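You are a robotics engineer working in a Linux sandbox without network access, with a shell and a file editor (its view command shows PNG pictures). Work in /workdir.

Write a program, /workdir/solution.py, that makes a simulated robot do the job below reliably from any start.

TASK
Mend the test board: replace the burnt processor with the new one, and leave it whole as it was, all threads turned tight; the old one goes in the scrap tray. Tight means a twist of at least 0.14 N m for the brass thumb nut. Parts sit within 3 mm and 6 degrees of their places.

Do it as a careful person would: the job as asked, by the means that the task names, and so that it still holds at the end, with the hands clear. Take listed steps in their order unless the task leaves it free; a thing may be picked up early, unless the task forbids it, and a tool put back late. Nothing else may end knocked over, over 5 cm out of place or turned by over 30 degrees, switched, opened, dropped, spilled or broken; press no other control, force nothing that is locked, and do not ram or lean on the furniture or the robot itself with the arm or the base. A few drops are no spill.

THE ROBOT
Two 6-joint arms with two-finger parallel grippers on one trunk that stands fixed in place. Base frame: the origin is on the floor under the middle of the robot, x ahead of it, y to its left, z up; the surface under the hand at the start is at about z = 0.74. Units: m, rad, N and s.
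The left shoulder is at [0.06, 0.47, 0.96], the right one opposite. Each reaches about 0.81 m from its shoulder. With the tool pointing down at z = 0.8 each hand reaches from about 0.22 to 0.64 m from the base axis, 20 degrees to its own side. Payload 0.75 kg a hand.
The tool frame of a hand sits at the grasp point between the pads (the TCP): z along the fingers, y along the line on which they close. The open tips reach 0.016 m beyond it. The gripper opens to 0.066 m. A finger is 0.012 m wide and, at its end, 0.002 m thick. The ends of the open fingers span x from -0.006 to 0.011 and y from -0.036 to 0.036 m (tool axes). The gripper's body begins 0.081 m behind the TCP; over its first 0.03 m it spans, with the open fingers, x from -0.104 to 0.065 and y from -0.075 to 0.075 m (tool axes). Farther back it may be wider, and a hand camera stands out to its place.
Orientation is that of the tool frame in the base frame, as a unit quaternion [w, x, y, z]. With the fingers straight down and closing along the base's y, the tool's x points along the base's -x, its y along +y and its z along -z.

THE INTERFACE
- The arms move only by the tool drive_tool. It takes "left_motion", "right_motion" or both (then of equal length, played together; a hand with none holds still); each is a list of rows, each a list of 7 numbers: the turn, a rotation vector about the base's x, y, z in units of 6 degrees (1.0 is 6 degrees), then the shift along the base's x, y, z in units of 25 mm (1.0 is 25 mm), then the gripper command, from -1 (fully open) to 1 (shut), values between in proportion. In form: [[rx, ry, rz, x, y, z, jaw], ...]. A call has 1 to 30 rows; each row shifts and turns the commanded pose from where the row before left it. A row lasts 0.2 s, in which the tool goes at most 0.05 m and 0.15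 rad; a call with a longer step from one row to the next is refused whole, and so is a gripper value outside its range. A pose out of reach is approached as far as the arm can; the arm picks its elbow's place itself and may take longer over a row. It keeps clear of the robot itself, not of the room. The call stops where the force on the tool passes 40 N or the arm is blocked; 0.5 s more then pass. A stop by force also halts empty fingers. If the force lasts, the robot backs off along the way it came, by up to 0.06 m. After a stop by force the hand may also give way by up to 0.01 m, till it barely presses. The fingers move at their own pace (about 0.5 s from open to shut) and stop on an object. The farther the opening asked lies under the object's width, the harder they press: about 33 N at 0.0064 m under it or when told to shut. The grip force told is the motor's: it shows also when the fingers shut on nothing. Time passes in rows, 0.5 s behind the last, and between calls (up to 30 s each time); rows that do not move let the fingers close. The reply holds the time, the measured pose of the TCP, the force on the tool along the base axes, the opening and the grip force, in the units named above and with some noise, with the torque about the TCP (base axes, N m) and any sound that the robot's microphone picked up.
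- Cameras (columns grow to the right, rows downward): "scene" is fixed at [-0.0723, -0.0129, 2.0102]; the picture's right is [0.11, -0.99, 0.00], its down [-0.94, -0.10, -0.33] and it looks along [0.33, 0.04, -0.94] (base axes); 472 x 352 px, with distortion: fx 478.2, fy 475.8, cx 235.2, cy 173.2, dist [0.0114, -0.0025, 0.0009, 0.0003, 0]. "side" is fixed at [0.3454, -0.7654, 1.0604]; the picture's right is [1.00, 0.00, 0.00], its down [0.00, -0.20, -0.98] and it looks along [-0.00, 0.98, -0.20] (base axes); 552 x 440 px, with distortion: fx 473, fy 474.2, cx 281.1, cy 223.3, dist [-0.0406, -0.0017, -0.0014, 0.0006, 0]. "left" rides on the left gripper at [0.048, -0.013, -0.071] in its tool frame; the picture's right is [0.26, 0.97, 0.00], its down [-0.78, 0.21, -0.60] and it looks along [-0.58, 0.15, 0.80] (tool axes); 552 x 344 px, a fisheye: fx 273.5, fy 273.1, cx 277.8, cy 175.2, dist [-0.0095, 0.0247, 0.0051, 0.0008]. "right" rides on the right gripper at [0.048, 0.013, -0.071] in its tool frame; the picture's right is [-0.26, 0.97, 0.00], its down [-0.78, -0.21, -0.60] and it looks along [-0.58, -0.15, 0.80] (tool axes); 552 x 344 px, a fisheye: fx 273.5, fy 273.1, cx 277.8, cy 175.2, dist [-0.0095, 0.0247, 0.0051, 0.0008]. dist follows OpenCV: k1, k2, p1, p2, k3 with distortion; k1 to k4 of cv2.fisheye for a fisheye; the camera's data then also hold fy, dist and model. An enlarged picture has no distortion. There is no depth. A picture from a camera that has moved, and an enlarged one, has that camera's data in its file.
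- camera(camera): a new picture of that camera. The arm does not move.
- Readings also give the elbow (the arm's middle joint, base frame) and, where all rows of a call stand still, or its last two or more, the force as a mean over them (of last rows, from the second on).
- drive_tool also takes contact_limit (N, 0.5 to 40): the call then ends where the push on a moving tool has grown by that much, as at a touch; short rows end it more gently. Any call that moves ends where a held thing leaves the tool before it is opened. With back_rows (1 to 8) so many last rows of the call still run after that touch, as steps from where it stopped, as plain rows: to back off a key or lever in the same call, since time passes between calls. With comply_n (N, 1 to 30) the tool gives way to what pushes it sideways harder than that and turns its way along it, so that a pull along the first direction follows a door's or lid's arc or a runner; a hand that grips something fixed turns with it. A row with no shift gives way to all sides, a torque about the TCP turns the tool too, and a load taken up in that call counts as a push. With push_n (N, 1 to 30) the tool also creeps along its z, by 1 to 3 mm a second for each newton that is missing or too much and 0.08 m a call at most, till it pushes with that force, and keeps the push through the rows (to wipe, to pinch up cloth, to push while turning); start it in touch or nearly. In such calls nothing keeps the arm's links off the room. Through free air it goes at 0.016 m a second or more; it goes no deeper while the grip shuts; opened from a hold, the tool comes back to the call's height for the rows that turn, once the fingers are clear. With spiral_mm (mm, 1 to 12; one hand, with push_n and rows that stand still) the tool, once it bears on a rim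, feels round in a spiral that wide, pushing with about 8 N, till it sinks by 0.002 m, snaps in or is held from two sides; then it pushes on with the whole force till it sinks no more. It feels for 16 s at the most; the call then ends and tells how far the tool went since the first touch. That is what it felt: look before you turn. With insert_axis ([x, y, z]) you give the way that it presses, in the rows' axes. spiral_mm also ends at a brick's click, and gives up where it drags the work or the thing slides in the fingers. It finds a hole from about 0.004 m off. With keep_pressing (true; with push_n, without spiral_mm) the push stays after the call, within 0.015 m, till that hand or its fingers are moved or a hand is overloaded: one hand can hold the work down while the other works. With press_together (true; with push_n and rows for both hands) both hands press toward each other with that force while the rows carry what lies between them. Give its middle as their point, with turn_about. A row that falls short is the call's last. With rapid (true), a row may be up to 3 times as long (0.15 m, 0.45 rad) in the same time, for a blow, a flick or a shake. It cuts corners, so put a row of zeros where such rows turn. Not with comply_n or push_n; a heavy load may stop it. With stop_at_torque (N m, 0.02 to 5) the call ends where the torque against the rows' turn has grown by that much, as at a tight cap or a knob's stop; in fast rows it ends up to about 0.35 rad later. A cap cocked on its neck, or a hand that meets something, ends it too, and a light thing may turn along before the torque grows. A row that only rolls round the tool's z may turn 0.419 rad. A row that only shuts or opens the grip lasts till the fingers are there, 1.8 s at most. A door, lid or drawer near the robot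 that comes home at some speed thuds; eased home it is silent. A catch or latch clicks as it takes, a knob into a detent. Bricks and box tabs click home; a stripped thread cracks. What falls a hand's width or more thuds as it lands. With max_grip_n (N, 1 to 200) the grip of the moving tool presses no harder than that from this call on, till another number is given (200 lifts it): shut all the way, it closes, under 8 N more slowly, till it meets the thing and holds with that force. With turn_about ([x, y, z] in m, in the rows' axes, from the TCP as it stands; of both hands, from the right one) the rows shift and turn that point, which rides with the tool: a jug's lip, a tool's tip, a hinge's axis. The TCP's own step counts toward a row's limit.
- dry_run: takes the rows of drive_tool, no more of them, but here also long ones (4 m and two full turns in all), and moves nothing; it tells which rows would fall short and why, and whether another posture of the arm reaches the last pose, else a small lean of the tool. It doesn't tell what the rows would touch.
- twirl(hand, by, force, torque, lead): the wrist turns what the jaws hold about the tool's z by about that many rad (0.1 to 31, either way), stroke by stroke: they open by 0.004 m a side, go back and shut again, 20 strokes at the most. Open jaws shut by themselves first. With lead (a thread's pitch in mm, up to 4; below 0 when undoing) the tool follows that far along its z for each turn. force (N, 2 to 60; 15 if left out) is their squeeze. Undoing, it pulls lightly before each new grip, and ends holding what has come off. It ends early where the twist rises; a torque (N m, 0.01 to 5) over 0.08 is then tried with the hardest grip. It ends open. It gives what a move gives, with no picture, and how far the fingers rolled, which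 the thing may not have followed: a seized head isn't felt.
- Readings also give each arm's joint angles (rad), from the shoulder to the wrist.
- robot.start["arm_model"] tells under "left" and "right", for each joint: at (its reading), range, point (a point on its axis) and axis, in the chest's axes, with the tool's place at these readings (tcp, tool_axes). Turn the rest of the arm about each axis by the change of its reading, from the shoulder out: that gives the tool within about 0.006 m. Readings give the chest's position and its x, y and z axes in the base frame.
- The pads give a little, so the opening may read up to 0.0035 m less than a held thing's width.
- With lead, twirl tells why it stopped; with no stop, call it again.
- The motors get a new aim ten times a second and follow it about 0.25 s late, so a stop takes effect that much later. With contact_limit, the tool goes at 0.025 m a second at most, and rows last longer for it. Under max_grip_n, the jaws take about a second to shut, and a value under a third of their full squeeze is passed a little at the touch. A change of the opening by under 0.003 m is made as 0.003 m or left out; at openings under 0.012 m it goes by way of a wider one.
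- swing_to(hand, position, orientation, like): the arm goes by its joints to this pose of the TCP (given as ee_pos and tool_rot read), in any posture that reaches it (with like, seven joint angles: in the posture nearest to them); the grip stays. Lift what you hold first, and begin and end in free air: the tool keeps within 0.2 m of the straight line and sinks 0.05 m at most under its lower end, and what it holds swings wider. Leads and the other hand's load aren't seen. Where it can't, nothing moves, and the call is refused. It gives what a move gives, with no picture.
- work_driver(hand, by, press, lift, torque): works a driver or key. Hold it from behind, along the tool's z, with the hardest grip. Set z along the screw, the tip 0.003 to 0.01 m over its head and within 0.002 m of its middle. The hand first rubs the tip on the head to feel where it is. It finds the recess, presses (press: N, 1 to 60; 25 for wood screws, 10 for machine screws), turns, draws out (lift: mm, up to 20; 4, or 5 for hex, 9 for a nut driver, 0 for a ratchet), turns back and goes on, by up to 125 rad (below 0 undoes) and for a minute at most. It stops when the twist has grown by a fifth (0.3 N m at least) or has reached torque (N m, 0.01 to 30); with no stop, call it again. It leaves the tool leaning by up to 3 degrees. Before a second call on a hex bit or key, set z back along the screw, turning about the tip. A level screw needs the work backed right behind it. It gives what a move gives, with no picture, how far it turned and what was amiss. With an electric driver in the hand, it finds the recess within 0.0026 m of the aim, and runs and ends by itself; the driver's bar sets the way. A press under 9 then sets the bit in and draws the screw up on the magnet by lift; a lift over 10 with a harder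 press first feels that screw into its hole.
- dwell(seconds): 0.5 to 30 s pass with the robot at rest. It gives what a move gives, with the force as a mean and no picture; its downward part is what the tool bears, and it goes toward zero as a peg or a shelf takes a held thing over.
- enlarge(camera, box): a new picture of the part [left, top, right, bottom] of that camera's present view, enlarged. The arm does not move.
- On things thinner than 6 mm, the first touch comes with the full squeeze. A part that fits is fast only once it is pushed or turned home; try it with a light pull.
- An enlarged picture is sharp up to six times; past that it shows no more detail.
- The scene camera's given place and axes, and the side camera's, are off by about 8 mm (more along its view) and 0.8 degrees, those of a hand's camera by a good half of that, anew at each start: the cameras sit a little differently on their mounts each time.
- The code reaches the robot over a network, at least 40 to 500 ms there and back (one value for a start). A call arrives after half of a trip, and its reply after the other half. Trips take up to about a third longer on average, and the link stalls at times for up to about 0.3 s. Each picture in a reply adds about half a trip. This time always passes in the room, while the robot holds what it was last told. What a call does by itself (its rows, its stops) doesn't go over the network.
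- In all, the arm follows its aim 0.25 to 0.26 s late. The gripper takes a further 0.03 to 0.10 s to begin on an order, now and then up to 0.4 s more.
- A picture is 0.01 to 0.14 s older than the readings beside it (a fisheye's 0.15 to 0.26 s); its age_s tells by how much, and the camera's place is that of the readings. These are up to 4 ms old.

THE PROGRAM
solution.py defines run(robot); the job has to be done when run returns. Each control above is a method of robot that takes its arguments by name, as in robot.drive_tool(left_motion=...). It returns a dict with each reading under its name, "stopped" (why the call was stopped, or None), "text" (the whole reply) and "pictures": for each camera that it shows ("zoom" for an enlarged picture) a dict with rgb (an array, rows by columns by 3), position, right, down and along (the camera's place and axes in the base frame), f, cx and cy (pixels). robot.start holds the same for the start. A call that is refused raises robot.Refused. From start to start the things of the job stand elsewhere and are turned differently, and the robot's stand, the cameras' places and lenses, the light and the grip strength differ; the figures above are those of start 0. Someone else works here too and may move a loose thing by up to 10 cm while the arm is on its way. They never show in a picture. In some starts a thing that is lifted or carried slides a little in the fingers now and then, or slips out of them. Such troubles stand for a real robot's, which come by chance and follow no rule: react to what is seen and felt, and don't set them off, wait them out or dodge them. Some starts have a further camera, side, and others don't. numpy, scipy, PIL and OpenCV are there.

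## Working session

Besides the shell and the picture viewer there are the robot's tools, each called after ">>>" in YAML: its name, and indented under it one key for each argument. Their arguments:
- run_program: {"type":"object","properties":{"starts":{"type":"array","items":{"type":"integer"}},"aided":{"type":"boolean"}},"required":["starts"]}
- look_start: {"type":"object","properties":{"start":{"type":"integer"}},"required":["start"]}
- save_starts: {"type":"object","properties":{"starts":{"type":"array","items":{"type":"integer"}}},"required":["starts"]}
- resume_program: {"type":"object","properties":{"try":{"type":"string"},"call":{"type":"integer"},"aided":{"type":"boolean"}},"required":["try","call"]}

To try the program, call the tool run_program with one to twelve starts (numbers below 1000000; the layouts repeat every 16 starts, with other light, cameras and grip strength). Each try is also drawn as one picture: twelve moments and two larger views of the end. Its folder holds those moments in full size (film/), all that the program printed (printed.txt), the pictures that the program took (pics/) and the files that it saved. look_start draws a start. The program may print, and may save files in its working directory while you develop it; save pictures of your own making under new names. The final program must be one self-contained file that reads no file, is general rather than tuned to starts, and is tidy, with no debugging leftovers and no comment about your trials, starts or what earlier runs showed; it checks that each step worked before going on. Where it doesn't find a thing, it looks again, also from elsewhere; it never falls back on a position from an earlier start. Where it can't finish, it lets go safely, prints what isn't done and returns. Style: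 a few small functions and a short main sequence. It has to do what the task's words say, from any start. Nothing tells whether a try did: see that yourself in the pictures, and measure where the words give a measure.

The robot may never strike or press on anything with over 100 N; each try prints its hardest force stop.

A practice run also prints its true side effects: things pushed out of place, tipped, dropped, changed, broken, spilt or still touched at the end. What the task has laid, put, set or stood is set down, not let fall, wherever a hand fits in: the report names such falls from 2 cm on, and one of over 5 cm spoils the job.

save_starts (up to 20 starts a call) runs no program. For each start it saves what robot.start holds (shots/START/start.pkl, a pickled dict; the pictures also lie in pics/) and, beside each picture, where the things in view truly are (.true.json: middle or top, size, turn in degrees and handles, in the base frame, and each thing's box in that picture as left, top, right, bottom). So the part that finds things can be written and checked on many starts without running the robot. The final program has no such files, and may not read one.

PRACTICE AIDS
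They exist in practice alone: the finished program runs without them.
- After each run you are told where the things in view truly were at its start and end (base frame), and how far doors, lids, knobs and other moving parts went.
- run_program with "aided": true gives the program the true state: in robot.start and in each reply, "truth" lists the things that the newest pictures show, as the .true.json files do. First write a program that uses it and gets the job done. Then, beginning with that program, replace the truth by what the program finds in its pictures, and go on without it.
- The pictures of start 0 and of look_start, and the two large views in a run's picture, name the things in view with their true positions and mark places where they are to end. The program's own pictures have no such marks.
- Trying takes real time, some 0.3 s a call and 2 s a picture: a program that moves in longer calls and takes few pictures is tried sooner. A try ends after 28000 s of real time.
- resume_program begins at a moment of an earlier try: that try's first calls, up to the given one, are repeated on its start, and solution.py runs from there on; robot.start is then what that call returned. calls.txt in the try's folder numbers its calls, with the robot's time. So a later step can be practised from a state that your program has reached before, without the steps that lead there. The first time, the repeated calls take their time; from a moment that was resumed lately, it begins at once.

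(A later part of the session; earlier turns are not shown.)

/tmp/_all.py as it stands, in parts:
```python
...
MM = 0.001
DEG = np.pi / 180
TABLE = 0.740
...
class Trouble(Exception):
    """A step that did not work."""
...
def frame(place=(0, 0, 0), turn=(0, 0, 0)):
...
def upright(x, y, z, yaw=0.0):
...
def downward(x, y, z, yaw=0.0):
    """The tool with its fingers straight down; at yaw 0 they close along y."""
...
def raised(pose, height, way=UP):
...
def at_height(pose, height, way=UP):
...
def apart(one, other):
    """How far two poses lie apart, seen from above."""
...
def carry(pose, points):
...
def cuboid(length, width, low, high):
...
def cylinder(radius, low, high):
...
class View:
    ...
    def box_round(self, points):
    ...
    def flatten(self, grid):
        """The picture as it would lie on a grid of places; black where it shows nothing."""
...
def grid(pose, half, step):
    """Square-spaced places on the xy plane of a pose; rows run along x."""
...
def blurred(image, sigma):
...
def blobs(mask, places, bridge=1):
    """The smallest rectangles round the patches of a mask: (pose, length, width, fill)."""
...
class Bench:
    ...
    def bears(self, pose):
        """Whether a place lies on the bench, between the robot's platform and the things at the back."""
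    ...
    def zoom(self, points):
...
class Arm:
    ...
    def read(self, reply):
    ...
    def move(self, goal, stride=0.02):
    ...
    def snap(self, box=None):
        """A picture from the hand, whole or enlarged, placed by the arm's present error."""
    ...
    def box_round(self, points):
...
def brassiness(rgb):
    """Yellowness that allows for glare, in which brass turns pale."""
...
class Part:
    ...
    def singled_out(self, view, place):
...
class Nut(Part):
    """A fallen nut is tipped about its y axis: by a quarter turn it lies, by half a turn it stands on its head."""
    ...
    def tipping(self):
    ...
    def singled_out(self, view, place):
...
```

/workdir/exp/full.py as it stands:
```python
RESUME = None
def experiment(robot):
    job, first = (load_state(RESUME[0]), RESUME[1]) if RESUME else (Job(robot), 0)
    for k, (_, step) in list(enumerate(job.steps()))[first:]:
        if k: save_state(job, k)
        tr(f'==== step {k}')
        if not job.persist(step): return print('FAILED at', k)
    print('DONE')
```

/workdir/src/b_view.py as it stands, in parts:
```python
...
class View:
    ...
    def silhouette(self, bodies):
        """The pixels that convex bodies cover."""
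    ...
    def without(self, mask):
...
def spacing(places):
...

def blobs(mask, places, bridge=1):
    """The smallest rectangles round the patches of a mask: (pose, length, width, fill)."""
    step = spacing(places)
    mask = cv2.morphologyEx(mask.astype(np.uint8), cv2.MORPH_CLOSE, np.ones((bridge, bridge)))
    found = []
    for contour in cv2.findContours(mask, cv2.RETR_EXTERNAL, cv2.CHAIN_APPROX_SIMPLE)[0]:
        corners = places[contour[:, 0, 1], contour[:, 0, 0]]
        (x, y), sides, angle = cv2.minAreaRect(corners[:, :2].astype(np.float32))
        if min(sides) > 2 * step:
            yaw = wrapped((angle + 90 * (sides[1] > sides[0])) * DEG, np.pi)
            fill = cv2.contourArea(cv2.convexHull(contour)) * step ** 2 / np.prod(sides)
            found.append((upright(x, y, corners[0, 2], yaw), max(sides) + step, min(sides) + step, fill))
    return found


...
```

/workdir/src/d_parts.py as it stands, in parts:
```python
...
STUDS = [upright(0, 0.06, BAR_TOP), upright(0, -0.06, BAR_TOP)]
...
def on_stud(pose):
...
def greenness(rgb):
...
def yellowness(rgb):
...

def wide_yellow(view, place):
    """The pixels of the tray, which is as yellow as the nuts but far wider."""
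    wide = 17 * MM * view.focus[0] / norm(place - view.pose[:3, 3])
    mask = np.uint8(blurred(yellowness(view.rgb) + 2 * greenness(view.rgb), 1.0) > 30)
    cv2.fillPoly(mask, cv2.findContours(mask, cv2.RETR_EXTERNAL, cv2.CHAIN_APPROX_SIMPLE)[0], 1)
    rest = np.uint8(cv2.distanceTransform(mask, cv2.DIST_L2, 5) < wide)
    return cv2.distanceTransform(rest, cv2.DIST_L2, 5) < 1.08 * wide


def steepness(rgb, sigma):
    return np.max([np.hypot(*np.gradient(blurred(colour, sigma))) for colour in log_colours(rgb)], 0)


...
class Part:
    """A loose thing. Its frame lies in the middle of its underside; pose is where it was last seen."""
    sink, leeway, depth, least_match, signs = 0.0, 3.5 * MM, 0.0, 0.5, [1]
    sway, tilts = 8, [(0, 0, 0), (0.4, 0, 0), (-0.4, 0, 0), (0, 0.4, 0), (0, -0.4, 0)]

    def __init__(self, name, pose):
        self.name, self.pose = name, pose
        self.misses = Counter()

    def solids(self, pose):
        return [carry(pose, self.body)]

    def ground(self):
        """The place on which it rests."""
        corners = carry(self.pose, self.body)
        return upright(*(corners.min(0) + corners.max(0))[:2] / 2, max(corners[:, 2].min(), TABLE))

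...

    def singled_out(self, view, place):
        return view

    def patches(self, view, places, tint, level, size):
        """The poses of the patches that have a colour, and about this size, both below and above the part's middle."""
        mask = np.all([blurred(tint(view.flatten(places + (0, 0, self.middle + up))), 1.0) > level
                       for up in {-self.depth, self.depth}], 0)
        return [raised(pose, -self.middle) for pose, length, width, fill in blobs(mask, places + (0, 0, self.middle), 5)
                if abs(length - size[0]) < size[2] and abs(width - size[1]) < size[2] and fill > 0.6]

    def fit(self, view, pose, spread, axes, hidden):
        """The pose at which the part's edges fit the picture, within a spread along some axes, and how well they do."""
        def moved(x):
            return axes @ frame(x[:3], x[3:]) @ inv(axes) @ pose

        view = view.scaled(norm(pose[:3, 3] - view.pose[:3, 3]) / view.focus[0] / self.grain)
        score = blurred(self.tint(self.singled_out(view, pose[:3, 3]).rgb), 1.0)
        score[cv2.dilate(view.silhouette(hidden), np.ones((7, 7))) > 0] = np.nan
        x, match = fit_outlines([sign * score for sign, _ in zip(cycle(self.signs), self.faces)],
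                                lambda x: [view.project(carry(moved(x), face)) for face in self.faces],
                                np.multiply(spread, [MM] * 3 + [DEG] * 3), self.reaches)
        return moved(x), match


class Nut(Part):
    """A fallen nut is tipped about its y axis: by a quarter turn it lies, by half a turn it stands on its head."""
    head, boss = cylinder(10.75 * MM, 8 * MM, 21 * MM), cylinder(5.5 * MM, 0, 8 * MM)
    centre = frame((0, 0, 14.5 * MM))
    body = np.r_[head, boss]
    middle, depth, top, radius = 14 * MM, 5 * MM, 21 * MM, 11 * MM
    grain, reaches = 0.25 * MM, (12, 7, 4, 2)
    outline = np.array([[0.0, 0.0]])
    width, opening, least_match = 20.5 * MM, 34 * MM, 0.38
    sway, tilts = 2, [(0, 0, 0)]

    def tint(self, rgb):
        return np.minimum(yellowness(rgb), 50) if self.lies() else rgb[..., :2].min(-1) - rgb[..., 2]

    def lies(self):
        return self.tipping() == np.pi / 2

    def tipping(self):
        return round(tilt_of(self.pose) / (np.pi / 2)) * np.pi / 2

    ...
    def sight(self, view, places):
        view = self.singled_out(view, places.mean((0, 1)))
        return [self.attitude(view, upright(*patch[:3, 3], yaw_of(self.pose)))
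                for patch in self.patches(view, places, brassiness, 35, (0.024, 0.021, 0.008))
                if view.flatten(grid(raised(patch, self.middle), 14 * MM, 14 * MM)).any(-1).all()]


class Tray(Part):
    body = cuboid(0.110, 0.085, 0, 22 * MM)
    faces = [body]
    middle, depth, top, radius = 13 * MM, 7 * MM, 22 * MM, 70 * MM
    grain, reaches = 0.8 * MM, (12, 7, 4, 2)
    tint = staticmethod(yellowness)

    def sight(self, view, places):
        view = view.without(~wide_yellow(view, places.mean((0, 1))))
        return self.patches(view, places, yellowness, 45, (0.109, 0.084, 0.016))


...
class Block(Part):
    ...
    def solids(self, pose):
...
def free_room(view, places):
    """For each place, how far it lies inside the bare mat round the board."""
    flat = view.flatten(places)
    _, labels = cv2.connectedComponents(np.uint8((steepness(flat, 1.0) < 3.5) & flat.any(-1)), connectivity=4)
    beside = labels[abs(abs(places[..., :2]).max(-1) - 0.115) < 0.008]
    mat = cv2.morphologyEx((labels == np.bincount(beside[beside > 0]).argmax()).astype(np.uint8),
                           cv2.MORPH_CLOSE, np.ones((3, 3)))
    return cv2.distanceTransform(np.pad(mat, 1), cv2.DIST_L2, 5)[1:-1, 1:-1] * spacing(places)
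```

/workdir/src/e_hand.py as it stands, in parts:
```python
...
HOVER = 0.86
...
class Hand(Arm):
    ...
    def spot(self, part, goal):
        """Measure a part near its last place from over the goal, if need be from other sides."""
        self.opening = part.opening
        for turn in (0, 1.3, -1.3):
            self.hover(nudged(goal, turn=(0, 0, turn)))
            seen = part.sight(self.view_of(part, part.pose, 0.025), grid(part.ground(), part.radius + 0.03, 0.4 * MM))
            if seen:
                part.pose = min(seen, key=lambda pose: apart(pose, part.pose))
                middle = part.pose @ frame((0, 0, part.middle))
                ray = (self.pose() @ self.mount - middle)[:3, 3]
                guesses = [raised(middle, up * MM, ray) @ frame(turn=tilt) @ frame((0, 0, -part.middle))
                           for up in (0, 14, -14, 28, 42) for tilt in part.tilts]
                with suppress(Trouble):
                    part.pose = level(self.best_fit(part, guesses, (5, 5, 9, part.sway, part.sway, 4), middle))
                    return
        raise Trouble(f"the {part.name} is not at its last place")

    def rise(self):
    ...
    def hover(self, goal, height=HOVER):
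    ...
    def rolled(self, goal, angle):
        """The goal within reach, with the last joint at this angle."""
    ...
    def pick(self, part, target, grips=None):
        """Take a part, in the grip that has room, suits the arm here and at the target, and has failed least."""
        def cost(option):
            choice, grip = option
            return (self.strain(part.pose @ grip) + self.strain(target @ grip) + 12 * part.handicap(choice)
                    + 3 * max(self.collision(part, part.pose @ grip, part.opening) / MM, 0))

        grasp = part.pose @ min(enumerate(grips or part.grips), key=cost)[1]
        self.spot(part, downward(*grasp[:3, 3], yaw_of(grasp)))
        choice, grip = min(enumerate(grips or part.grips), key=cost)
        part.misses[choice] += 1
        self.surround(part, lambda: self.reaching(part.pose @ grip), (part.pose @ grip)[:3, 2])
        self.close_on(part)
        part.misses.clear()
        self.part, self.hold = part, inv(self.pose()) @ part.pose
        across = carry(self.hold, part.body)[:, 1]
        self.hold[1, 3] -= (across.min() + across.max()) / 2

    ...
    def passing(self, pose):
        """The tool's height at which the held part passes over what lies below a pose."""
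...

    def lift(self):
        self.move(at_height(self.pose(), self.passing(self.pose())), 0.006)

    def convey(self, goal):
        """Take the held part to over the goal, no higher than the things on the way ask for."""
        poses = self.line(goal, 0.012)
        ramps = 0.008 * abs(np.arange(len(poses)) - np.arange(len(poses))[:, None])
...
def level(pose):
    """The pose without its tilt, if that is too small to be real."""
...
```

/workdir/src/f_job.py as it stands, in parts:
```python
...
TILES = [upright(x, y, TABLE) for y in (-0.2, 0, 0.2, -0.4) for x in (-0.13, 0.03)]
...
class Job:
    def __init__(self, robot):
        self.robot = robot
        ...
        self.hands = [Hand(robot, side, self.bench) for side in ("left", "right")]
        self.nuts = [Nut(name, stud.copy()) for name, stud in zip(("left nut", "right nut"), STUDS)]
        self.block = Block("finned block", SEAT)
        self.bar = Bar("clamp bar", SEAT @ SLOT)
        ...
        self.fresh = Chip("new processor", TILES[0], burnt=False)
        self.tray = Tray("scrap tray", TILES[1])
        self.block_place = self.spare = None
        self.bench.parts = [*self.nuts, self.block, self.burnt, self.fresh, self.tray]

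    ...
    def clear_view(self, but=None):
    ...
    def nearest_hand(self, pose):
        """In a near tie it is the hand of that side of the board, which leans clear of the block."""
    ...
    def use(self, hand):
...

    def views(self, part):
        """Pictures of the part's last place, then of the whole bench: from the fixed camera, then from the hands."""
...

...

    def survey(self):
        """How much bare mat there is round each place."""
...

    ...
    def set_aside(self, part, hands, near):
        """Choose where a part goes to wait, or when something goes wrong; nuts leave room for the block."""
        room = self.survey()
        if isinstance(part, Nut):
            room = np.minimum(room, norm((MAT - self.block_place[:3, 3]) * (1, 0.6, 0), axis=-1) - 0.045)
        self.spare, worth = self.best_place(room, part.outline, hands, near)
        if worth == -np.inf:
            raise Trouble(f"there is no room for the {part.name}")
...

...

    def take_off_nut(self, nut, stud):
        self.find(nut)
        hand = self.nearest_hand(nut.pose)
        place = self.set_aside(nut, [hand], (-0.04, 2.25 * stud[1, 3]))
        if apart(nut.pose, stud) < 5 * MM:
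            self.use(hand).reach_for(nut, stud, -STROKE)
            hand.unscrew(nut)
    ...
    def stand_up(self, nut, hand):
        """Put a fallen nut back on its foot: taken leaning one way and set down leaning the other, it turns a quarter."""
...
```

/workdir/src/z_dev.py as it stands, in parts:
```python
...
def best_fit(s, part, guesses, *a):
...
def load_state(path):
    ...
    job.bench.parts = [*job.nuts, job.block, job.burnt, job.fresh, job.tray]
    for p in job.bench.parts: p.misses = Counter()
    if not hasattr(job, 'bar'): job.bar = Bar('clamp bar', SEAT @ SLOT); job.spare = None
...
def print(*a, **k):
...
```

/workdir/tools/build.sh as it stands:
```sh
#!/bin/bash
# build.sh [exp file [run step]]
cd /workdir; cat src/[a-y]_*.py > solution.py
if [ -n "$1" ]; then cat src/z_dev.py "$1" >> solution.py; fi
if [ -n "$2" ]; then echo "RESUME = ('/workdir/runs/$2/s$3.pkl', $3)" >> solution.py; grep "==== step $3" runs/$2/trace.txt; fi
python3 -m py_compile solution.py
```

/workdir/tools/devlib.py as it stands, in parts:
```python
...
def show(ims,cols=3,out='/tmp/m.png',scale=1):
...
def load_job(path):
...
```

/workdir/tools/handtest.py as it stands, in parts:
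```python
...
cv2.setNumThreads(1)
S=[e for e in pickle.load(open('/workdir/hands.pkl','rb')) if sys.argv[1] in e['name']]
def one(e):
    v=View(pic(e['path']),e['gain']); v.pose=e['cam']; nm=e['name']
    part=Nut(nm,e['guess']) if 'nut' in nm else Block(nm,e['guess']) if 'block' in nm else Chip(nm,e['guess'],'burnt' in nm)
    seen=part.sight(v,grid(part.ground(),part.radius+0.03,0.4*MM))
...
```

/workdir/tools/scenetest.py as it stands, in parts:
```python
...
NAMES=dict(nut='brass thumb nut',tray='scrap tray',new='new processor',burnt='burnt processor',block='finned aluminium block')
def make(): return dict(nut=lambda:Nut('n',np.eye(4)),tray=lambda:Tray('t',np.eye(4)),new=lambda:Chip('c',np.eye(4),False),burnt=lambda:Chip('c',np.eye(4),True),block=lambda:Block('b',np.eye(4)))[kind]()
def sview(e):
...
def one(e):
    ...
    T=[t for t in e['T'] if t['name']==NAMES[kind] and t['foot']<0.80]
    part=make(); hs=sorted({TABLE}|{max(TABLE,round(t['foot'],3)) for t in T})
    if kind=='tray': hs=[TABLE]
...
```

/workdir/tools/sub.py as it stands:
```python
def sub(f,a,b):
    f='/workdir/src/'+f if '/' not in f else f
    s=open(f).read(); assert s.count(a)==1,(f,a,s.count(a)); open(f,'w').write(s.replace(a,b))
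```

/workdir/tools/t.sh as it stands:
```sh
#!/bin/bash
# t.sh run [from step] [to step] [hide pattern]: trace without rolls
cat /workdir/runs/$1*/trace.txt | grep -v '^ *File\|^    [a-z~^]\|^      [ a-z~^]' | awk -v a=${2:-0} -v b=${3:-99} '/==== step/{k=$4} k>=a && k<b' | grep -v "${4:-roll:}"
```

View /tmp/m.png

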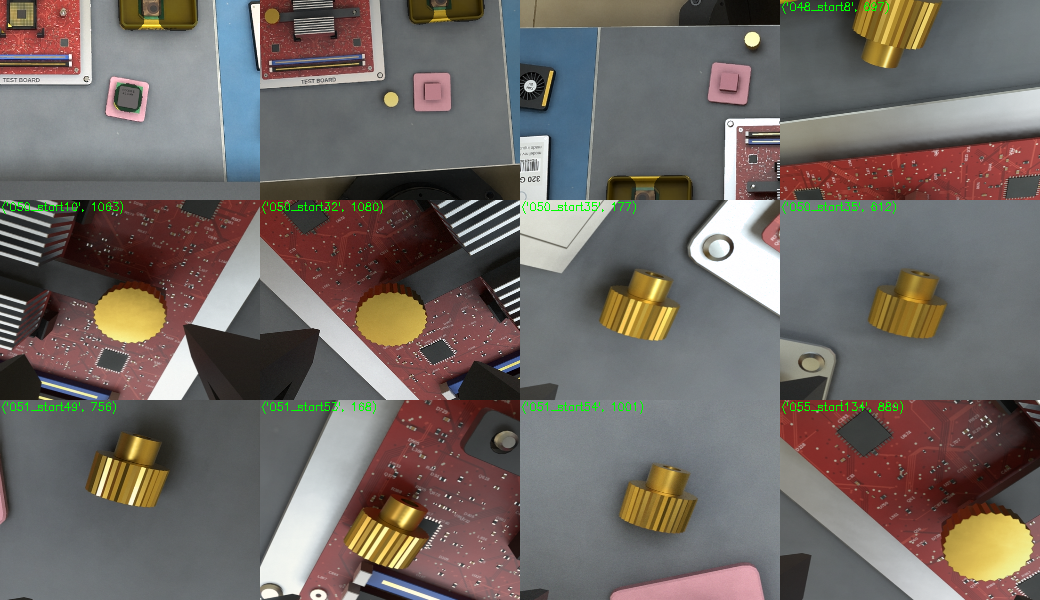

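```bash
cd /workdir && python3 - <<'E'
exec(open('/workdir/tools/sub.py').read())
sub('d_parts.py','''                for patch in self.patches(view, places, brassiness, 35, (0.024, 0.021, 0.008))
                if view.flatten(grid(raised(patch, self.middle), 14 * MM, 14 * MM)).any(-1).all()]''','''                for patch in self.patches(view, places, brassiness, 35, (0.023, 0.021, 0.009))]''')
sub('d_parts.py','''    mask = np.uint8(blurred(yellowness(view.rgb) + 2 * greenness(view.rgb), 1.0) > 30)
''','''    mask = np.uint8(blurred(yellowness(view.rgb) + 2 * greenness(view.rgb), 1.0) > 30)
    mask = np.pad(mask, 200, "reflect")
''')
sub('d_parts.py','''    return cv2.distanceTransform(rest, cv2.DIST_L2, 5) < 1.08 * wide''','''    return cv2.distanceTransform(rest, cv2.DIST_L2, 5)[200:-200, 200:-200] < 1.08 * wide''')
sub('d_parts.py','''        self.misses = Counter()

''','''        self.misses, self.decoys = Counter(), []

''')
sub('d_parts.py','''    def ground(self):
        """The place on which it rests."""
        corners = carry(self.pose, self.body)
''','''    def ground(self, pose=None):
        """The place on which it rests."""
        corners = carry(self.pose if pose is None else pose, self.body)
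''')
sub('e_hand.py','''                    part.pose = level(self.best_fit(part, guesses, (5, 5, 9, part.sway, part.sway, 4), middle))
                    return
        raise''','''                    part.pose = level(self.best_fit(part, guesses, (5, 5, 9, part.sway, part.sway, 4), middle))
                    return part.decoys.clear()
        part.decoys.append(last)
        raise''')
sub('e_hand.py','''        self.opening = part.opening
        for turn in''','''        self.opening, last = part.opening, part.ground()
        for turn in''')
sub('e_hand.py','''        choice, grip = min(enumerate(grips or part.grips), key=cost)
''','''        if isinstance(part, Nut) and on_stud(part.pose):
            raise Trouble(f"the {part.name} sits on a stud")
        choice, grip = min(enumerate(grips or part.grips), key=cost)
''')
s=open('/workdir/src/f_job.py').read()
a=s.index('    def views(self, part):'); b=s.index('    def survey(self):')
s=s[:a]+'''    def look_from_afar(self, tile):
        self.clear_view()
        return self.bench.zoom(carry(tile, cuboid(0.28, 0.28, 0, 0)))

    def look_by_hand(self, tile):
        hand = self.use(self.nearest_hand(tile))
        hand.hover(downward(*tile[:2, 3], 0, np.pi) @ frame((-0.04, 0, 0)), 0.95)
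        return hand.snap(hand.box_round(carry(tile, cylinder(0.16, 0, 0))))

    def sightings(self, part, look, tile):
        """Where a look at a tile shows the part, nearest first, apart from the other nut and from known decoys."""
        view = look(tile)
        others = part.decoys + [nut.ground() for nut in self.nuts if isinstance(part, Nut) and nut is not part]
        others = [at_height(other, tile[2, 3], (view.pose - other)[:3, 3]) for other in others]
        return sorted((pose for pose in part.sight(view, grid(tile, 0.14, 0.5 * MM)) if self.bench.bears(pose)
                       and all(apart(part.ground(pose), other) > 0.018 for other in others)),
                      key=lambda pose: apart(part.ground(pose), tile))

    def guesses(self, part, look):
        """Where the part may be, and within what distance: at its last place, or wherever something like it shows."""
        yield part.ground(), 6 * MM
        for tile in (at_height(part.ground(), TABLE), *TILES):
            for pose in self.sightings(part, look, tile):
                yield part.ground(pose), 0.02

    def find(self, part):
        """Look for a part with the fixed camera, then with the hands, until it shows in the middle of a picture."""
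        for look in (self.look_from_afar, self.look_by_hand):
            for place, within in self.guesses(part, look):
                seen = self.sightings(part, look, place)
                if seen and apart(part.ground(seen[0]), place) < within:
                    part.pose = seen[0]
                    return
        part.decoys.clear()
        raise Trouble(f"the {part.name} is nowhere to be seen")

'''+s[b:]
open('/workdir/src/f_job.py','w').write(s)
E
sed -i 's/p.misses = Counter()/p.misses = Counter(); p.decoys = []/' src/z_dev.py tools/devlib.py
python3 tools/scenetest.py nut; python3 tools/handtest.py nut; python3 tools/scenetest.py tray; python3 tools/scenetest.py new; python3 tools/scenetest.py burnt; python3 tools/sceneshow.py new miss yaw; cp /tmp/m.png /tmp/a.png; python3 tools/sceneshow.py burnt miss yaw; python3 -c "
import cv2,numpy as np
a,b=cv2.imread('/tmp/a.png'),cv2.imread('/tmp/m.png'); w=max(a.shape[1],b.shape[1]); cv2.imwrite('/tmp/m.png',np.vstack([np.pad(i,((0,0),(0,w-i.shape[1]),(0,0))) for i in (a,b)]))"
```

```text
Counter({'ok': 690, 'ok-other-plane': 257, 'miss-other-plane': 7, 'attitude': 6, 'false': 4})
err 50/90/99/max [1.15 1.7  2.18 4.83]
attitude {'055:136': 5, '064:135': 1}
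false {'045:13': 1, '045:3': 1, '046:3': 1, '055:131': 1}
miss-other-plane {'055:134': 4, '064:135': 3}
Counter({'ok': 220, 'attitude': 11}) [0.74 1.56 2.77 5.14] [('attitude', '050_start10', 1063, 1, 90), ('attitude', '050_start32', 1080, 0, 90), ('attitude', '050_start35', 177, 87, 180), ('attitude', '050_start35', 612, 87, 180), ('attitude', '050_start35', 662, 87, 180), ('attitude', '051_start49', 756, 87, 180), ('attitude', '051_start49', 756, 90, 180), ('attitude', '051_start53', 168, 88, 180), ('attitude', '051_start53', 168, 91, 180), ('attitude', '051_start54', 1001, 88, 180), ('attitude', '051_start54', 1001, 93, 180)]
Counter({'ok': 239})
err 50/90/99/max [0.77 1.23 1.57 3.7 ]
Counter({'ok': 291, 'ok-other-plane': 255, 'miss-other-plane': 24, 'miss': 24})
err 50/90/99/max [0.45 0.93 4.81 5.05]
miss {'044:10': 1, '044:2': 1, '050:36': 1, '050:38': 1, '051:50': 1, '051:53': 2, '051:54': 2, '051:56': 1, '055:130': 3, '055:134': 8, '055:138': 1, '064:332': 2}
miss-other-plane {'044:10': 1, '044:2': 1, '050:36': 1, '050:38': 1, '051:50': 1, '051:53': 2, '051:54': 2, '051:56': 1, '055:130': 3, '055:134': 8, '055:138': 1, '064:332': 2}
Counter({'ok': 273, 'ok-other-plane': 228, 'yaw': 28, 'miss-other-plane': 10, 'miss': 10})
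err 50/90/99/max [0.44 1.24 3.9  4.06]
miss {'052:70': 3, '054:80': 2, '054:81': 5}
yaw {'051:58': 2, '054:80': 4, '054:81': 6, '054:93': 16}
miss-other-plane {'052:70': 3, '054:80': 2, '054:81': 5}
```

View /tmp/m.png

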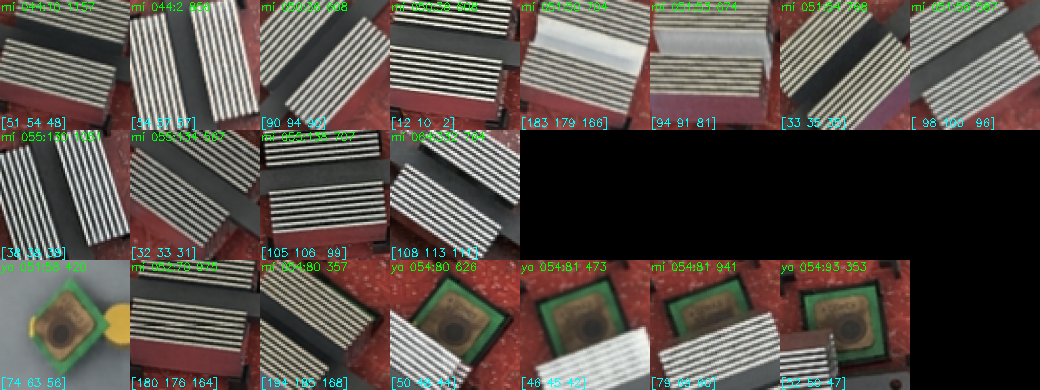

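```bash
cd /workdir && time python3 tools/scenetest.py block '064*'; tools/t.sh 055_start134 1 12 | awk '$1>=820 && $1<=975' | grep -v "find:\|set_aside" | cut -c1-175 | head -50
```

```text
Counter({'ok': 31, 'ok-other-plane': 27, 'false': 7})
err 50/90/99/max [0.7  1.41 1.61 1.64]
false {'064:135': 3, '064:314': 2, '064:332': 2}
 820 fit: right nut [ -74.7 -131.5   26.3] y-0.1 t0.6 d[ 0.3  0.2 -0.6] m0.98 of 1 T:(0,60,39 y-10 t0) (-75,-132,27 y160 t0)
 820 check_hold: [-1.4  0.  22.7] tilt [ 1.1 -0.3]
 826 #### DROP right nut from [-54.8 -60.7  33.4] y-0.3 t0.4 w0  T:(0,60,39 y-10 t0) (-9,-108,-3 y189 t100) 
 827 #### RECOVER test drop
 856 fit: FAIL right nut [-7.3 64.  48.6] y-0.7 t90.8 d[ 8.6 15.3 37.8] m0.26 of 5 T:(0,60,39 y-10 t0) (-9,-108,-3 y189 t100)
 867 fit: FAIL right nut [18.9 63.1 58.5] y-169.6 t88.1 d[15.5  3.  47.8] m0.31 of 5 T:(0,60,39 y-10 t0) (-9,-108,-3 y189 t100)
 867 #### RECOVER the right nut is not at its last place
 874 turning_place: right [-148.  -66.    0.] y105.0 t0.0
 890 fit: right nut [-0.6 59.7 38.3] y-169.8 t0.5 d[12.4 -5.  38.3] m0.82 of 5 T:(0,60,39 y-10 t0) (-9,-108,-3 y189 t100)
 900 fit: right nut [-0.5 60.  39.2] y-169.0 t0.4 d[0.2 0.3 1. ] m0.99 of 1 T:(0,60,39 y-10 t0) (-9,-108,-3 y189 t100)
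 911 sink: -1.0,0.4,17.0 -1.8,1.4,11.8 -0.1,-0.1,7.2 0.1,-0.0,5.9 0.6,-0.5,5.3 -0.9,1.3,3.8 0.2,-0.5,2.3 -0.3,0.3,-1.1 F1.7
 911 lower: l [-1.  60.6 61.6] y55.9 t178.0 F[ 6.4 -5.7  1.7] w34.2 g0.0 off [-0.3  0.3 -1.1]
 912 close_on: l [-0.5 60.4 61.6] y55.9 t177.8 F[-12.5  12.9   0.4] w20.5 g33.1
 913    !! [drive_tool] stopped in row 6 (left hand): the force on the tool passed its limit at 40 N (the readings
 914    xx drive: stopped in row 6 (left hand): the force on the tool passed its limit at 40 N (the readings are from after the stop); the commanded pose is now the measured o
 914 #### RECOVER stopped in row 6 (left hand): the force on the tool passed its limit at 40 N (the readings are from 
 915    !! [drive_tool] stopped in row 5 (left hand): the force on the tool passed its limit at 40 N (the readings
 916    xx drive: stopped in row 5 (left hand): the force on the tool passed its limit at 40 N (the readings are from after the stop); the commanded pose is now the measured o
 916 #### RECOVER stopped in row 5 (left hand): the force on the tool passed its limit at 40 N (the readings are from 
 917    !! [drive_tool] stopped in row 5 (left hand): the force on the tool passed its limit at 40 N (the readings
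 918    xx drive: stopped in row 5 (left hand): the force on the tool passed its limit at 40 N (the readings are from after the stop); the commanded pose is now the measured o
 918 #### RECOVER stopped in row 5 (left hand): the force on the tool passed its limit at 40 N (the readings are from 
 919    !! [drive_tool] stopped in row 4 (left hand): the force on the tool passed its limit at 40 N (the readings
 920    xx drive: stopped in row 4 (left hand): the force on the tool passed its limit at 40 N (the readings are from after the stop); the commanded pose is now the measured o
 920 #### RECOVER stopped in row 4 (left hand): the force on the tool passed its limit at 40 N (the readings are from 
 921    !! [drive_tool] stopped in row 5 (left hand): the force on the tool passed its limit at 40 N (the readings
 922    xx drive: stopped in row 5 (left hand): the force on the tool passed its limit at 40 N (the readings are from after the stop); the commanded pose is now the measured o
 922 #### RECOVER stopped in row 5 (left hand): the force on the tool passed its limit at 40 N (the readings are from 
 923    !! [drive_tool] stopped in row 5 (left hand): the held thing left the tool; the commanded pose is now the 
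 924    xx drive: stopped in row 5 (left hand): the held thing left the tool; the commanded pose is now the measured one
 924 #### RECOVER stopped in row 5 (left hand): the held thing left the tool; the commanded pose is now the measured o
 945 fit: right nut [-0.5 59.4 38.4] y-167.0 t0.8 d[12.8 -5.2 38.4] m0.81 of 5 T:(0,60,39 y-17 t0) (-9,-108,-3 y189 t100)
 955 fit: right nut [-0.4 59.9 39.4] y-166.0 t0.4 d[0.1 0.5 1. ] m0.98 of 1 T:(0,60,39 y-17 t0) (-9,-108,-3 y189 t100)
 967 sink: -0.8,1.3,15.4 -1.1,1.4,10.0 -0.3,0.6,6.1 -0.6,0.7,4.8 -0.0,0.0,3.2 0.4,-0.7,1.2 0.7,-0.8,-0.4 F2.7
 967 lower: l [ 0.1 59.4 62.5] y58.8 t178.1 F[ 5.1 -6.4  2.7] w34.0 g0.0 off [ 0.7 -0.8 -0.4]
 968 close_on: l [-0.4 59.5 62.2] y58.8 t178.2 F[ 5.5 -5.9  4.7] w20.1 g32.8
 969    !! [drive_tool] stopped in row 6 (left hand): the force on the tool passed its limit at 40 N (the readings
 970    xx drive: stopped in row 6 (left hand): the force on the tool passed its limit at 40 N (the readings are from after the stop); the commanded pose is now the measured o
 970 #### RECOVER stopped in row 6 (left hand): the force on the tool passed its limit at 40 N (the readings are from 
 971    !! [drive_tool] stopped in row 4 (left hand): the force on the tool passed its limit at 40 N (the readings
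 972    xx drive: stopped in row 4 (left hand): the force on the tool passed its limit at 40 N (the readings are from after the stop); the commanded pose is now the measured o
 972 #### RECOVER stopped in row 4 (left hand): the force on the tool passed its limit at 40 N (the readings are from 
real	1m59.953s
user	3m17.370s
sys	0m1.259s
```

```bash
cd /workdir && python3 - <<'E'
import sys
sys.argv=['x','nut']; __name__='x'; exec(open('/workdir/tools/scenetest.py').read())
by={(e['run'],e['n']):e for e in S}; ims=[]
R=pickle.load(open('/tmp/scene_nut.pkl','rb'))
for r in [r for r in R if r[0]=='miss-other-plane'][::3]:
    v=sview(by[r[1],r[2]]); part=Nut('n',np.eye(4)); pl=grid(upright(*r[3][:2]*MM,TABLE),0.06,0.5*MM); v2=part.singled_out(v,pl.mean((0,1)))
    mask=np.all([blurred(brassiness(v2.flatten(pl+(0,0,.014+up))),1.0)>35 for up in (-.005,.005)],0)
    print(r[1:],[(round(l/MM),round(w/MM),round(f,2)) for _,l,w,f in blobs(mask,pl,5) if l>.01])
    ims+=[v.flatten(pl+(0,0,.014)),np.nan_to_num(v2.flatten(pl+(0,0,.014))),mask*255]
show(ims,6,scale=.8)
E
```

```text
('055_start134', 834, array([  -9., -108.,  753.]), 100) [(24, 8, np.float64(0.76))]
('055_start134', 839, array([  -9., -108.,  753.]), 100) [(24, 9, np.float64(0.77))]
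('064_start135', 89, array([  0.,  60., 788.]), 0) [(33, 24, np.float64(0.77))]
```

View /tmp/m.png

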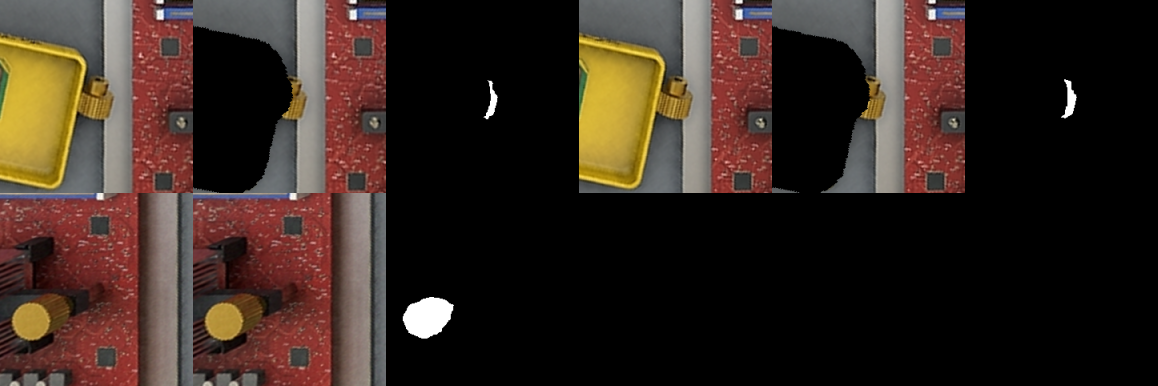

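```bash
cd /workdir && python3 - <<'E'
exec(open('/workdir/tools/sub.py').read())
s=open('/workdir/src/d_parts.py').read()
a=s.index('def wide_yellow'); b=s.index('def steepness')
open('/workdir/src/d_parts.py','w').write(s[:a]+s[b:])
sub('b_view.py','''def blobs(mask, places, bridge=1):
    """The smallest rectangles round the patches of a mask: (pose, length, width, fill)."""
    step = spacing(places)
    mask = cv2.morphologyEx(mask.astype(np.uint8), cv2.MORPH_CLOSE, np.ones((bridge, bridge)))
    found = []
    for contour in cv2.findContours(mask, cv2.RETR_EXTERNAL, cv2.CHAIN_APPROX_SIMPLE)[0]:
''','''def contours(mask):
    return cv2.findContours(np.uint8(mask), cv2.RETR_EXTERNAL, cv2.CHAIN_APPROX_SIMPLE)[0]


def depths(mask):
    return cv2.distanceTransform(np.uint8(mask), cv2.DIST_L2, 5)


def blobs(mask, places, bridge, stout=0.0):
    """The smallest rectangles round a mask's patches, less what is thinner than stout: (pose, length, width, fill)."""
    step = spacing(places)
    mask = cv2.morphologyEx(np.uint8(mask), cv2.MORPH_CLOSE, np.ones((bridge, bridge)))
    cv2.drawContours(mask, contours(mask), -1, 1, cv2.FILLED)
    found, radius = [], stout / 2 / step
    for contour in contours(depths(depths(mask) <= radius) <= radius):
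''')
sub('d_parts.py','''        return [raised(pose, -self.middle) for pose, length, width, fill in blobs(mask, places + (0, 0, self.middle), 5)
''','''        return [pose for pose, length, width, fill in blobs(mask, places, 5, self.stout)
''')
sub('d_parts.py','''    sink, leeway, depth, least_match, signs = 0.0, 3.5 * MM, 0.0, 0.5, [1]''','''    depth = stout = sink = 0.0
    leeway, least_match, signs = 3.5 * MM, 0.5, [1]''')
sub('d_parts.py','''    def singled_out(self, view, place):
        return view

''','''    def singled_out(self, view):
        return view

''')
sub('d_parts.py','''self.singled_out(view, pose[:3, 3]).rgb''','''self.singled_out(view).rgb''')
sub('d_parts.py','''    def singled_out(self, view, place):
        return view.without(wide_yellow(view, place))
''','''    def singled_out(self, view):
        """The picture without the tray, which is as yellow as the nut."""
        return view.without(view.silhouette(self.tray.solids(self.tray.pose)) > 0)
''')
sub('d_parts.py','''        view = self.singled_out(view, places.mean((0, 1)))
''','''        view = self.singled_out(view)
''')
sub('d_parts.py','''    sway, tilts = 2, [(0, 0, 0)]

''','''    stout, sway, tilts = 7 * MM, 2, [(0, 0, 0)]

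    def __init__(self, name, pose, tray):
        super().__init__(name, pose)
        self.tray = tray

''')
sub('d_parts.py','''    grain, reaches = 0.8 * MM, (12, 7, 4, 2)
''','''    grain, reaches, stout = 0.8 * MM, (12, 7, 4, 2), 45 * MM
''')
sub('d_parts.py','''        view = view.without(~wide_yellow(view, places.mean((0, 1))))
        return self.patches(view, places, yellowness, 45, (0.109, 0.084, 0.016))''','''        return self.patches(view, places, lambda rgb: yellowness(rgb) + 2 * greenness(rgb), 40, (0.109, 0.084, 0.016))''')
sub('d_parts.py','''    return cv2.distanceTransform(np.pad(mat, 1), cv2.DIST_L2, 5)[1:-1, 1:-1] * spacing(places)''','''    return depths(np.pad(mat, 1))[1:-1, 1:-1] * spacing(places)''')
sub('f_job.py','''        self.nuts = [Nut(name, stud.copy()) for name, stud in zip(("left nut", "right nut"), STUDS)]
''','''        self.tray = Tray("scrap tray", TILES[1])
        self.nuts = [Nut(name, stud, self.tray) for name, stud in zip(("left nut", "right nut"), STUDS)]
''')
sub('f_job.py','''        self.tray = Tray("scrap tray", TILES[1])
        self.block_place''','''        self.block_place''')
sub('f_job.py','''        for look in (self.look_from_afar, self.look_by_hand):
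''','''        if isinstance(part, Nut):
            self.find(self.tray)
        for look in (self.look_from_afar, self.look_by_hand):
''')
sub('e_hand.py','''    def lift(self):
        self.move(at_height(self.pose(), self.passing(self.pose())), 0.006)
''','''    def lift(self):
        """Raise the held part; one that is stuck counts as not held."""
        goal, part, self.part = at_height(self.pose(), self.passing(self.pose())), self.part, None
        self.move(goal, 0.006)
        self.part = part
''')
s=open('tools/scenetest.py').read()
s=s.replace("nut=lambda:Nut('n',np.eye(4))","nut=lambda:Nut('n',np.eye(4),tray)").replace("def make():","def make(tray=None):")
s=s.replace("part=make();","tt=[t for t in e['T'] if t['name']=='scrap tray'] or [t for x in S if x['run']==e['run'] for t in x['T'] if t['name']=='scrap tray']; part=make(Tray('t',upright(*tt[0]['c'][:2]+(0.0007,0.0007),TABLE,tt[0]['yaw']*DEG+np.pi/2)));")
open('tools/scenetest.py','w').write(s)
s=open('tools/handtest.py').read()
s=s.replace("Nut(nm,e['guess'])","Nut(nm,e['guess'],load_job(f\"/workdir/runs/{e['run']}/s1.pkl\").tray if os.path.exists(f\"/workdir/runs/{e['run']}/s1.pkl\") else Tray('t',upright(0.3,0,TABLE)))").replace("if sys.argv[1] in e['name']]","if sys.argv[1] in e['name'] and abs(e['guess'][2,3]-e['pose'][2,3])<0.013]")
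open('tools/handtest.py','w').write(s)
E
grep -n "wide_yellow" src/*.py; python3 tools/scenetest.py nut; python3 tools/handtest.py nut; python3 tools/handtest.py proc; python3 tools/scenetest.py tray; python3 tools/sceneshow.py nut miss false attitude miss-other-plane
```

```text
Counter({'ok': 689, 'ok-other-plane': 264, 'false': 10, 'attitude': 7})
err 50/90/99/max [1.12 1.66 2.2  2.58]
attitude {'055:136': 5, '064:135': 2}
false {'040:1': 1, '045:10': 4, '045:3': 1, '046:7': 1, '051:58': 2, '055:131': 1}
Counter({'ok': 189, 'attitude': 1}) [0.77 1.6  2.66 2.78] [('attitude', '051_start53', 168, 88, 180)]
Counter({'ok': 101}) [0.28 0.89 1.34 1.52] []
Counter({'ok': 239})
err 50/90/99/max [0.85 1.37 1.72 2.43]
```

View /tmp/m.png

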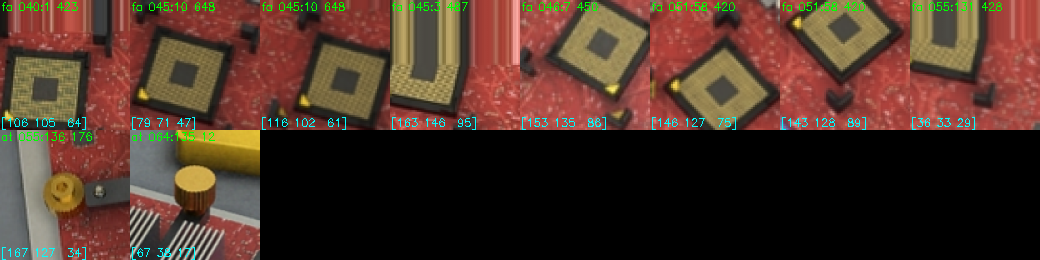

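```bash
cd /workdir && python3 - <<'E'
exec(open('/workdir/tools/sub.py').read())
sub('f_job.py','''    def take_off_nut(self, nut, stud):
        self.find(nut)
        hand = self.nearest_hand(nut.pose)
        place = self.set_aside(nut, [hand], (-0.04, 2.25 * stud[1, 3]))
        if apart(nut.pose, stud) < 5 * MM:
''','''    def find_nut(self, nut, stud):
        """Near its stud, only a close look tells whether a nut is on it."""
        self.find(nut)
        if apart(nut.pose, stud) < 0.07:
            hand = self.use(self.nearest_hand(stud))
            hand.spot(nut, hand.rolled(downward(*nut.ground()[:2, 3], HOVER), 0))

    def take_off_nut(self, nut, stud):
        self.find_nut(nut, stud)
        hand = self.nearest_hand(nut.pose)
        place = self.set_aside(nut, [hand], (-0.04, 2.25 * stud[1, 3]))
        if on_stud(nut.pose):
''')
sub('f_job.py','''        self.find(nut)
        if fallen or nut.tipping():
            self.stand_up(nut, hand)
        if apart(nut.pose, stud) < 5 * MM:
''','''        self.find_nut(nut, stud)
        if (fallen or nut.tipping()) and not on_stud(nut.pose):
            self.stand_up(nut, hand)
        if on_stud(nut.pose):
''')
sub('e_hand.py','''        if isinstance(part, Nut) and on_stud(part.pose):
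            raise Trouble(f"the {part.name} sits on a stud")
''','''        if isinstance(part, Nut) and on_stud(part.pose):
            raise Trouble(f"the {part.name} is on a stud")
''')
E
tools/t.sh 055_start136 5 6 | awk '$1>=640 && $1<=690' | grep -v "find:\|set_aside" | cut -c1-200 | head -24; tools/t.sh 055_start129 5 6 | grep -v "find:\|set_aside" | cut -c1-200 | grep -B3 -A3 DROP | tail -12
```

```text
 643 fit: new processor [-117.9 -152.7   11.1] y-10.0 t2.1 d[-0.1  2.5 11.1] m0.99 of 1 T:(-118,-152,13 y-10 t0)
 649 fit: new processor [-117.1 -152.6   11.2] y-10.0 t0.3 d[0.8 0.1 0.1] m0.88 of 1 T:(-118,-152,13 y-10 t0)
 658 trim: 9 calls, miss [-0.4 -0.3  1.3]
 665 sink: -0.6,-0.2,12.8 -0.5,0.2,10.9 -0.7,0.6,7.5 -1.1,1.2,5.5 0.4,-0.4,5.0 1.3,-1.7,5.2 1.5,-2.1,5.1 F6.3
 665 lower: l [-116.1 -157.6   28.9] y-100.1 t179.4 F[-3.5  6.7  6.3] w32.9 g0.0 off [ 1.5 -2.1  0.1]
 667    !! [drive_tool] stopped in row 1 (left hand): the force on the tool passed its limit at 40 N (the readings
 668    xx drive: stopped in row 1 (left hand): the force on the tool passed its limit at 40 N (the readings are from after the stop); the commanded pose is now the measured one
 668    xx close_on: stopped in row 1 (left hand): the force on the tool passed its limit at 40 N (the readings are from after the stop); the commanded pose is now the measured one
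 668 #### RECOVER stopped in row 1 (left hand): the force on the tool passed its limit at 40 N (the readings are from 
 682 fit: new processor [-116.1 -156.3   11.7] y-10.3 t2.5 d[0.1 0.  0.5] m1.00 of 1 T:(-116,-156,13 y-10 t0)
 688 fit: new processor [-115.9 -156.2   12.5] y-10.4 t2.0 d[0.2 0.1 0.8] m0.85 of 1 T:(-116,-156,13 y-10 t0)
 440 close_on: l [-101.3 -154.8   30.5] y-91.5 t179.4 F[-4.1  6.5  5.7] w27.7 g32.9
 442 fit: new processor [-101.6 -153.9   25.5] y-1.9 t0.1 d[ 0.1 -4.2 -0.5] m0.89 of 1 T:(-102,-153,26 y-2 t0)
 442 check_hold: [ 0.6  0.2 18.3] tilt [-0.2  0.3]
 446 #### DROP new processor from [-24.4 -37.2  57.2] y-0.4 t0.1 w0  T:(-32,-96,-3 y156 t153) 
 447 #### RECOVER test drop
 463 fit: FAIL new processor [-31.4 -96.5   9.3] y-23.7 t27.0 d[-3.   0.7  9.3] m0.41 of 25 T:(-32,-96,-3 y156 t153)
 469 fit: FAIL new processor [-31.9 -95.6  10.4] y70.6 t27.0 d[-1.5 -2.4 10.4] m0.46 of 25 T:(-32,-96,-3 y156 t153)
```

```bash
cd /workdir && tools/build.sh exp/full.py
```

```text
(no output)
```

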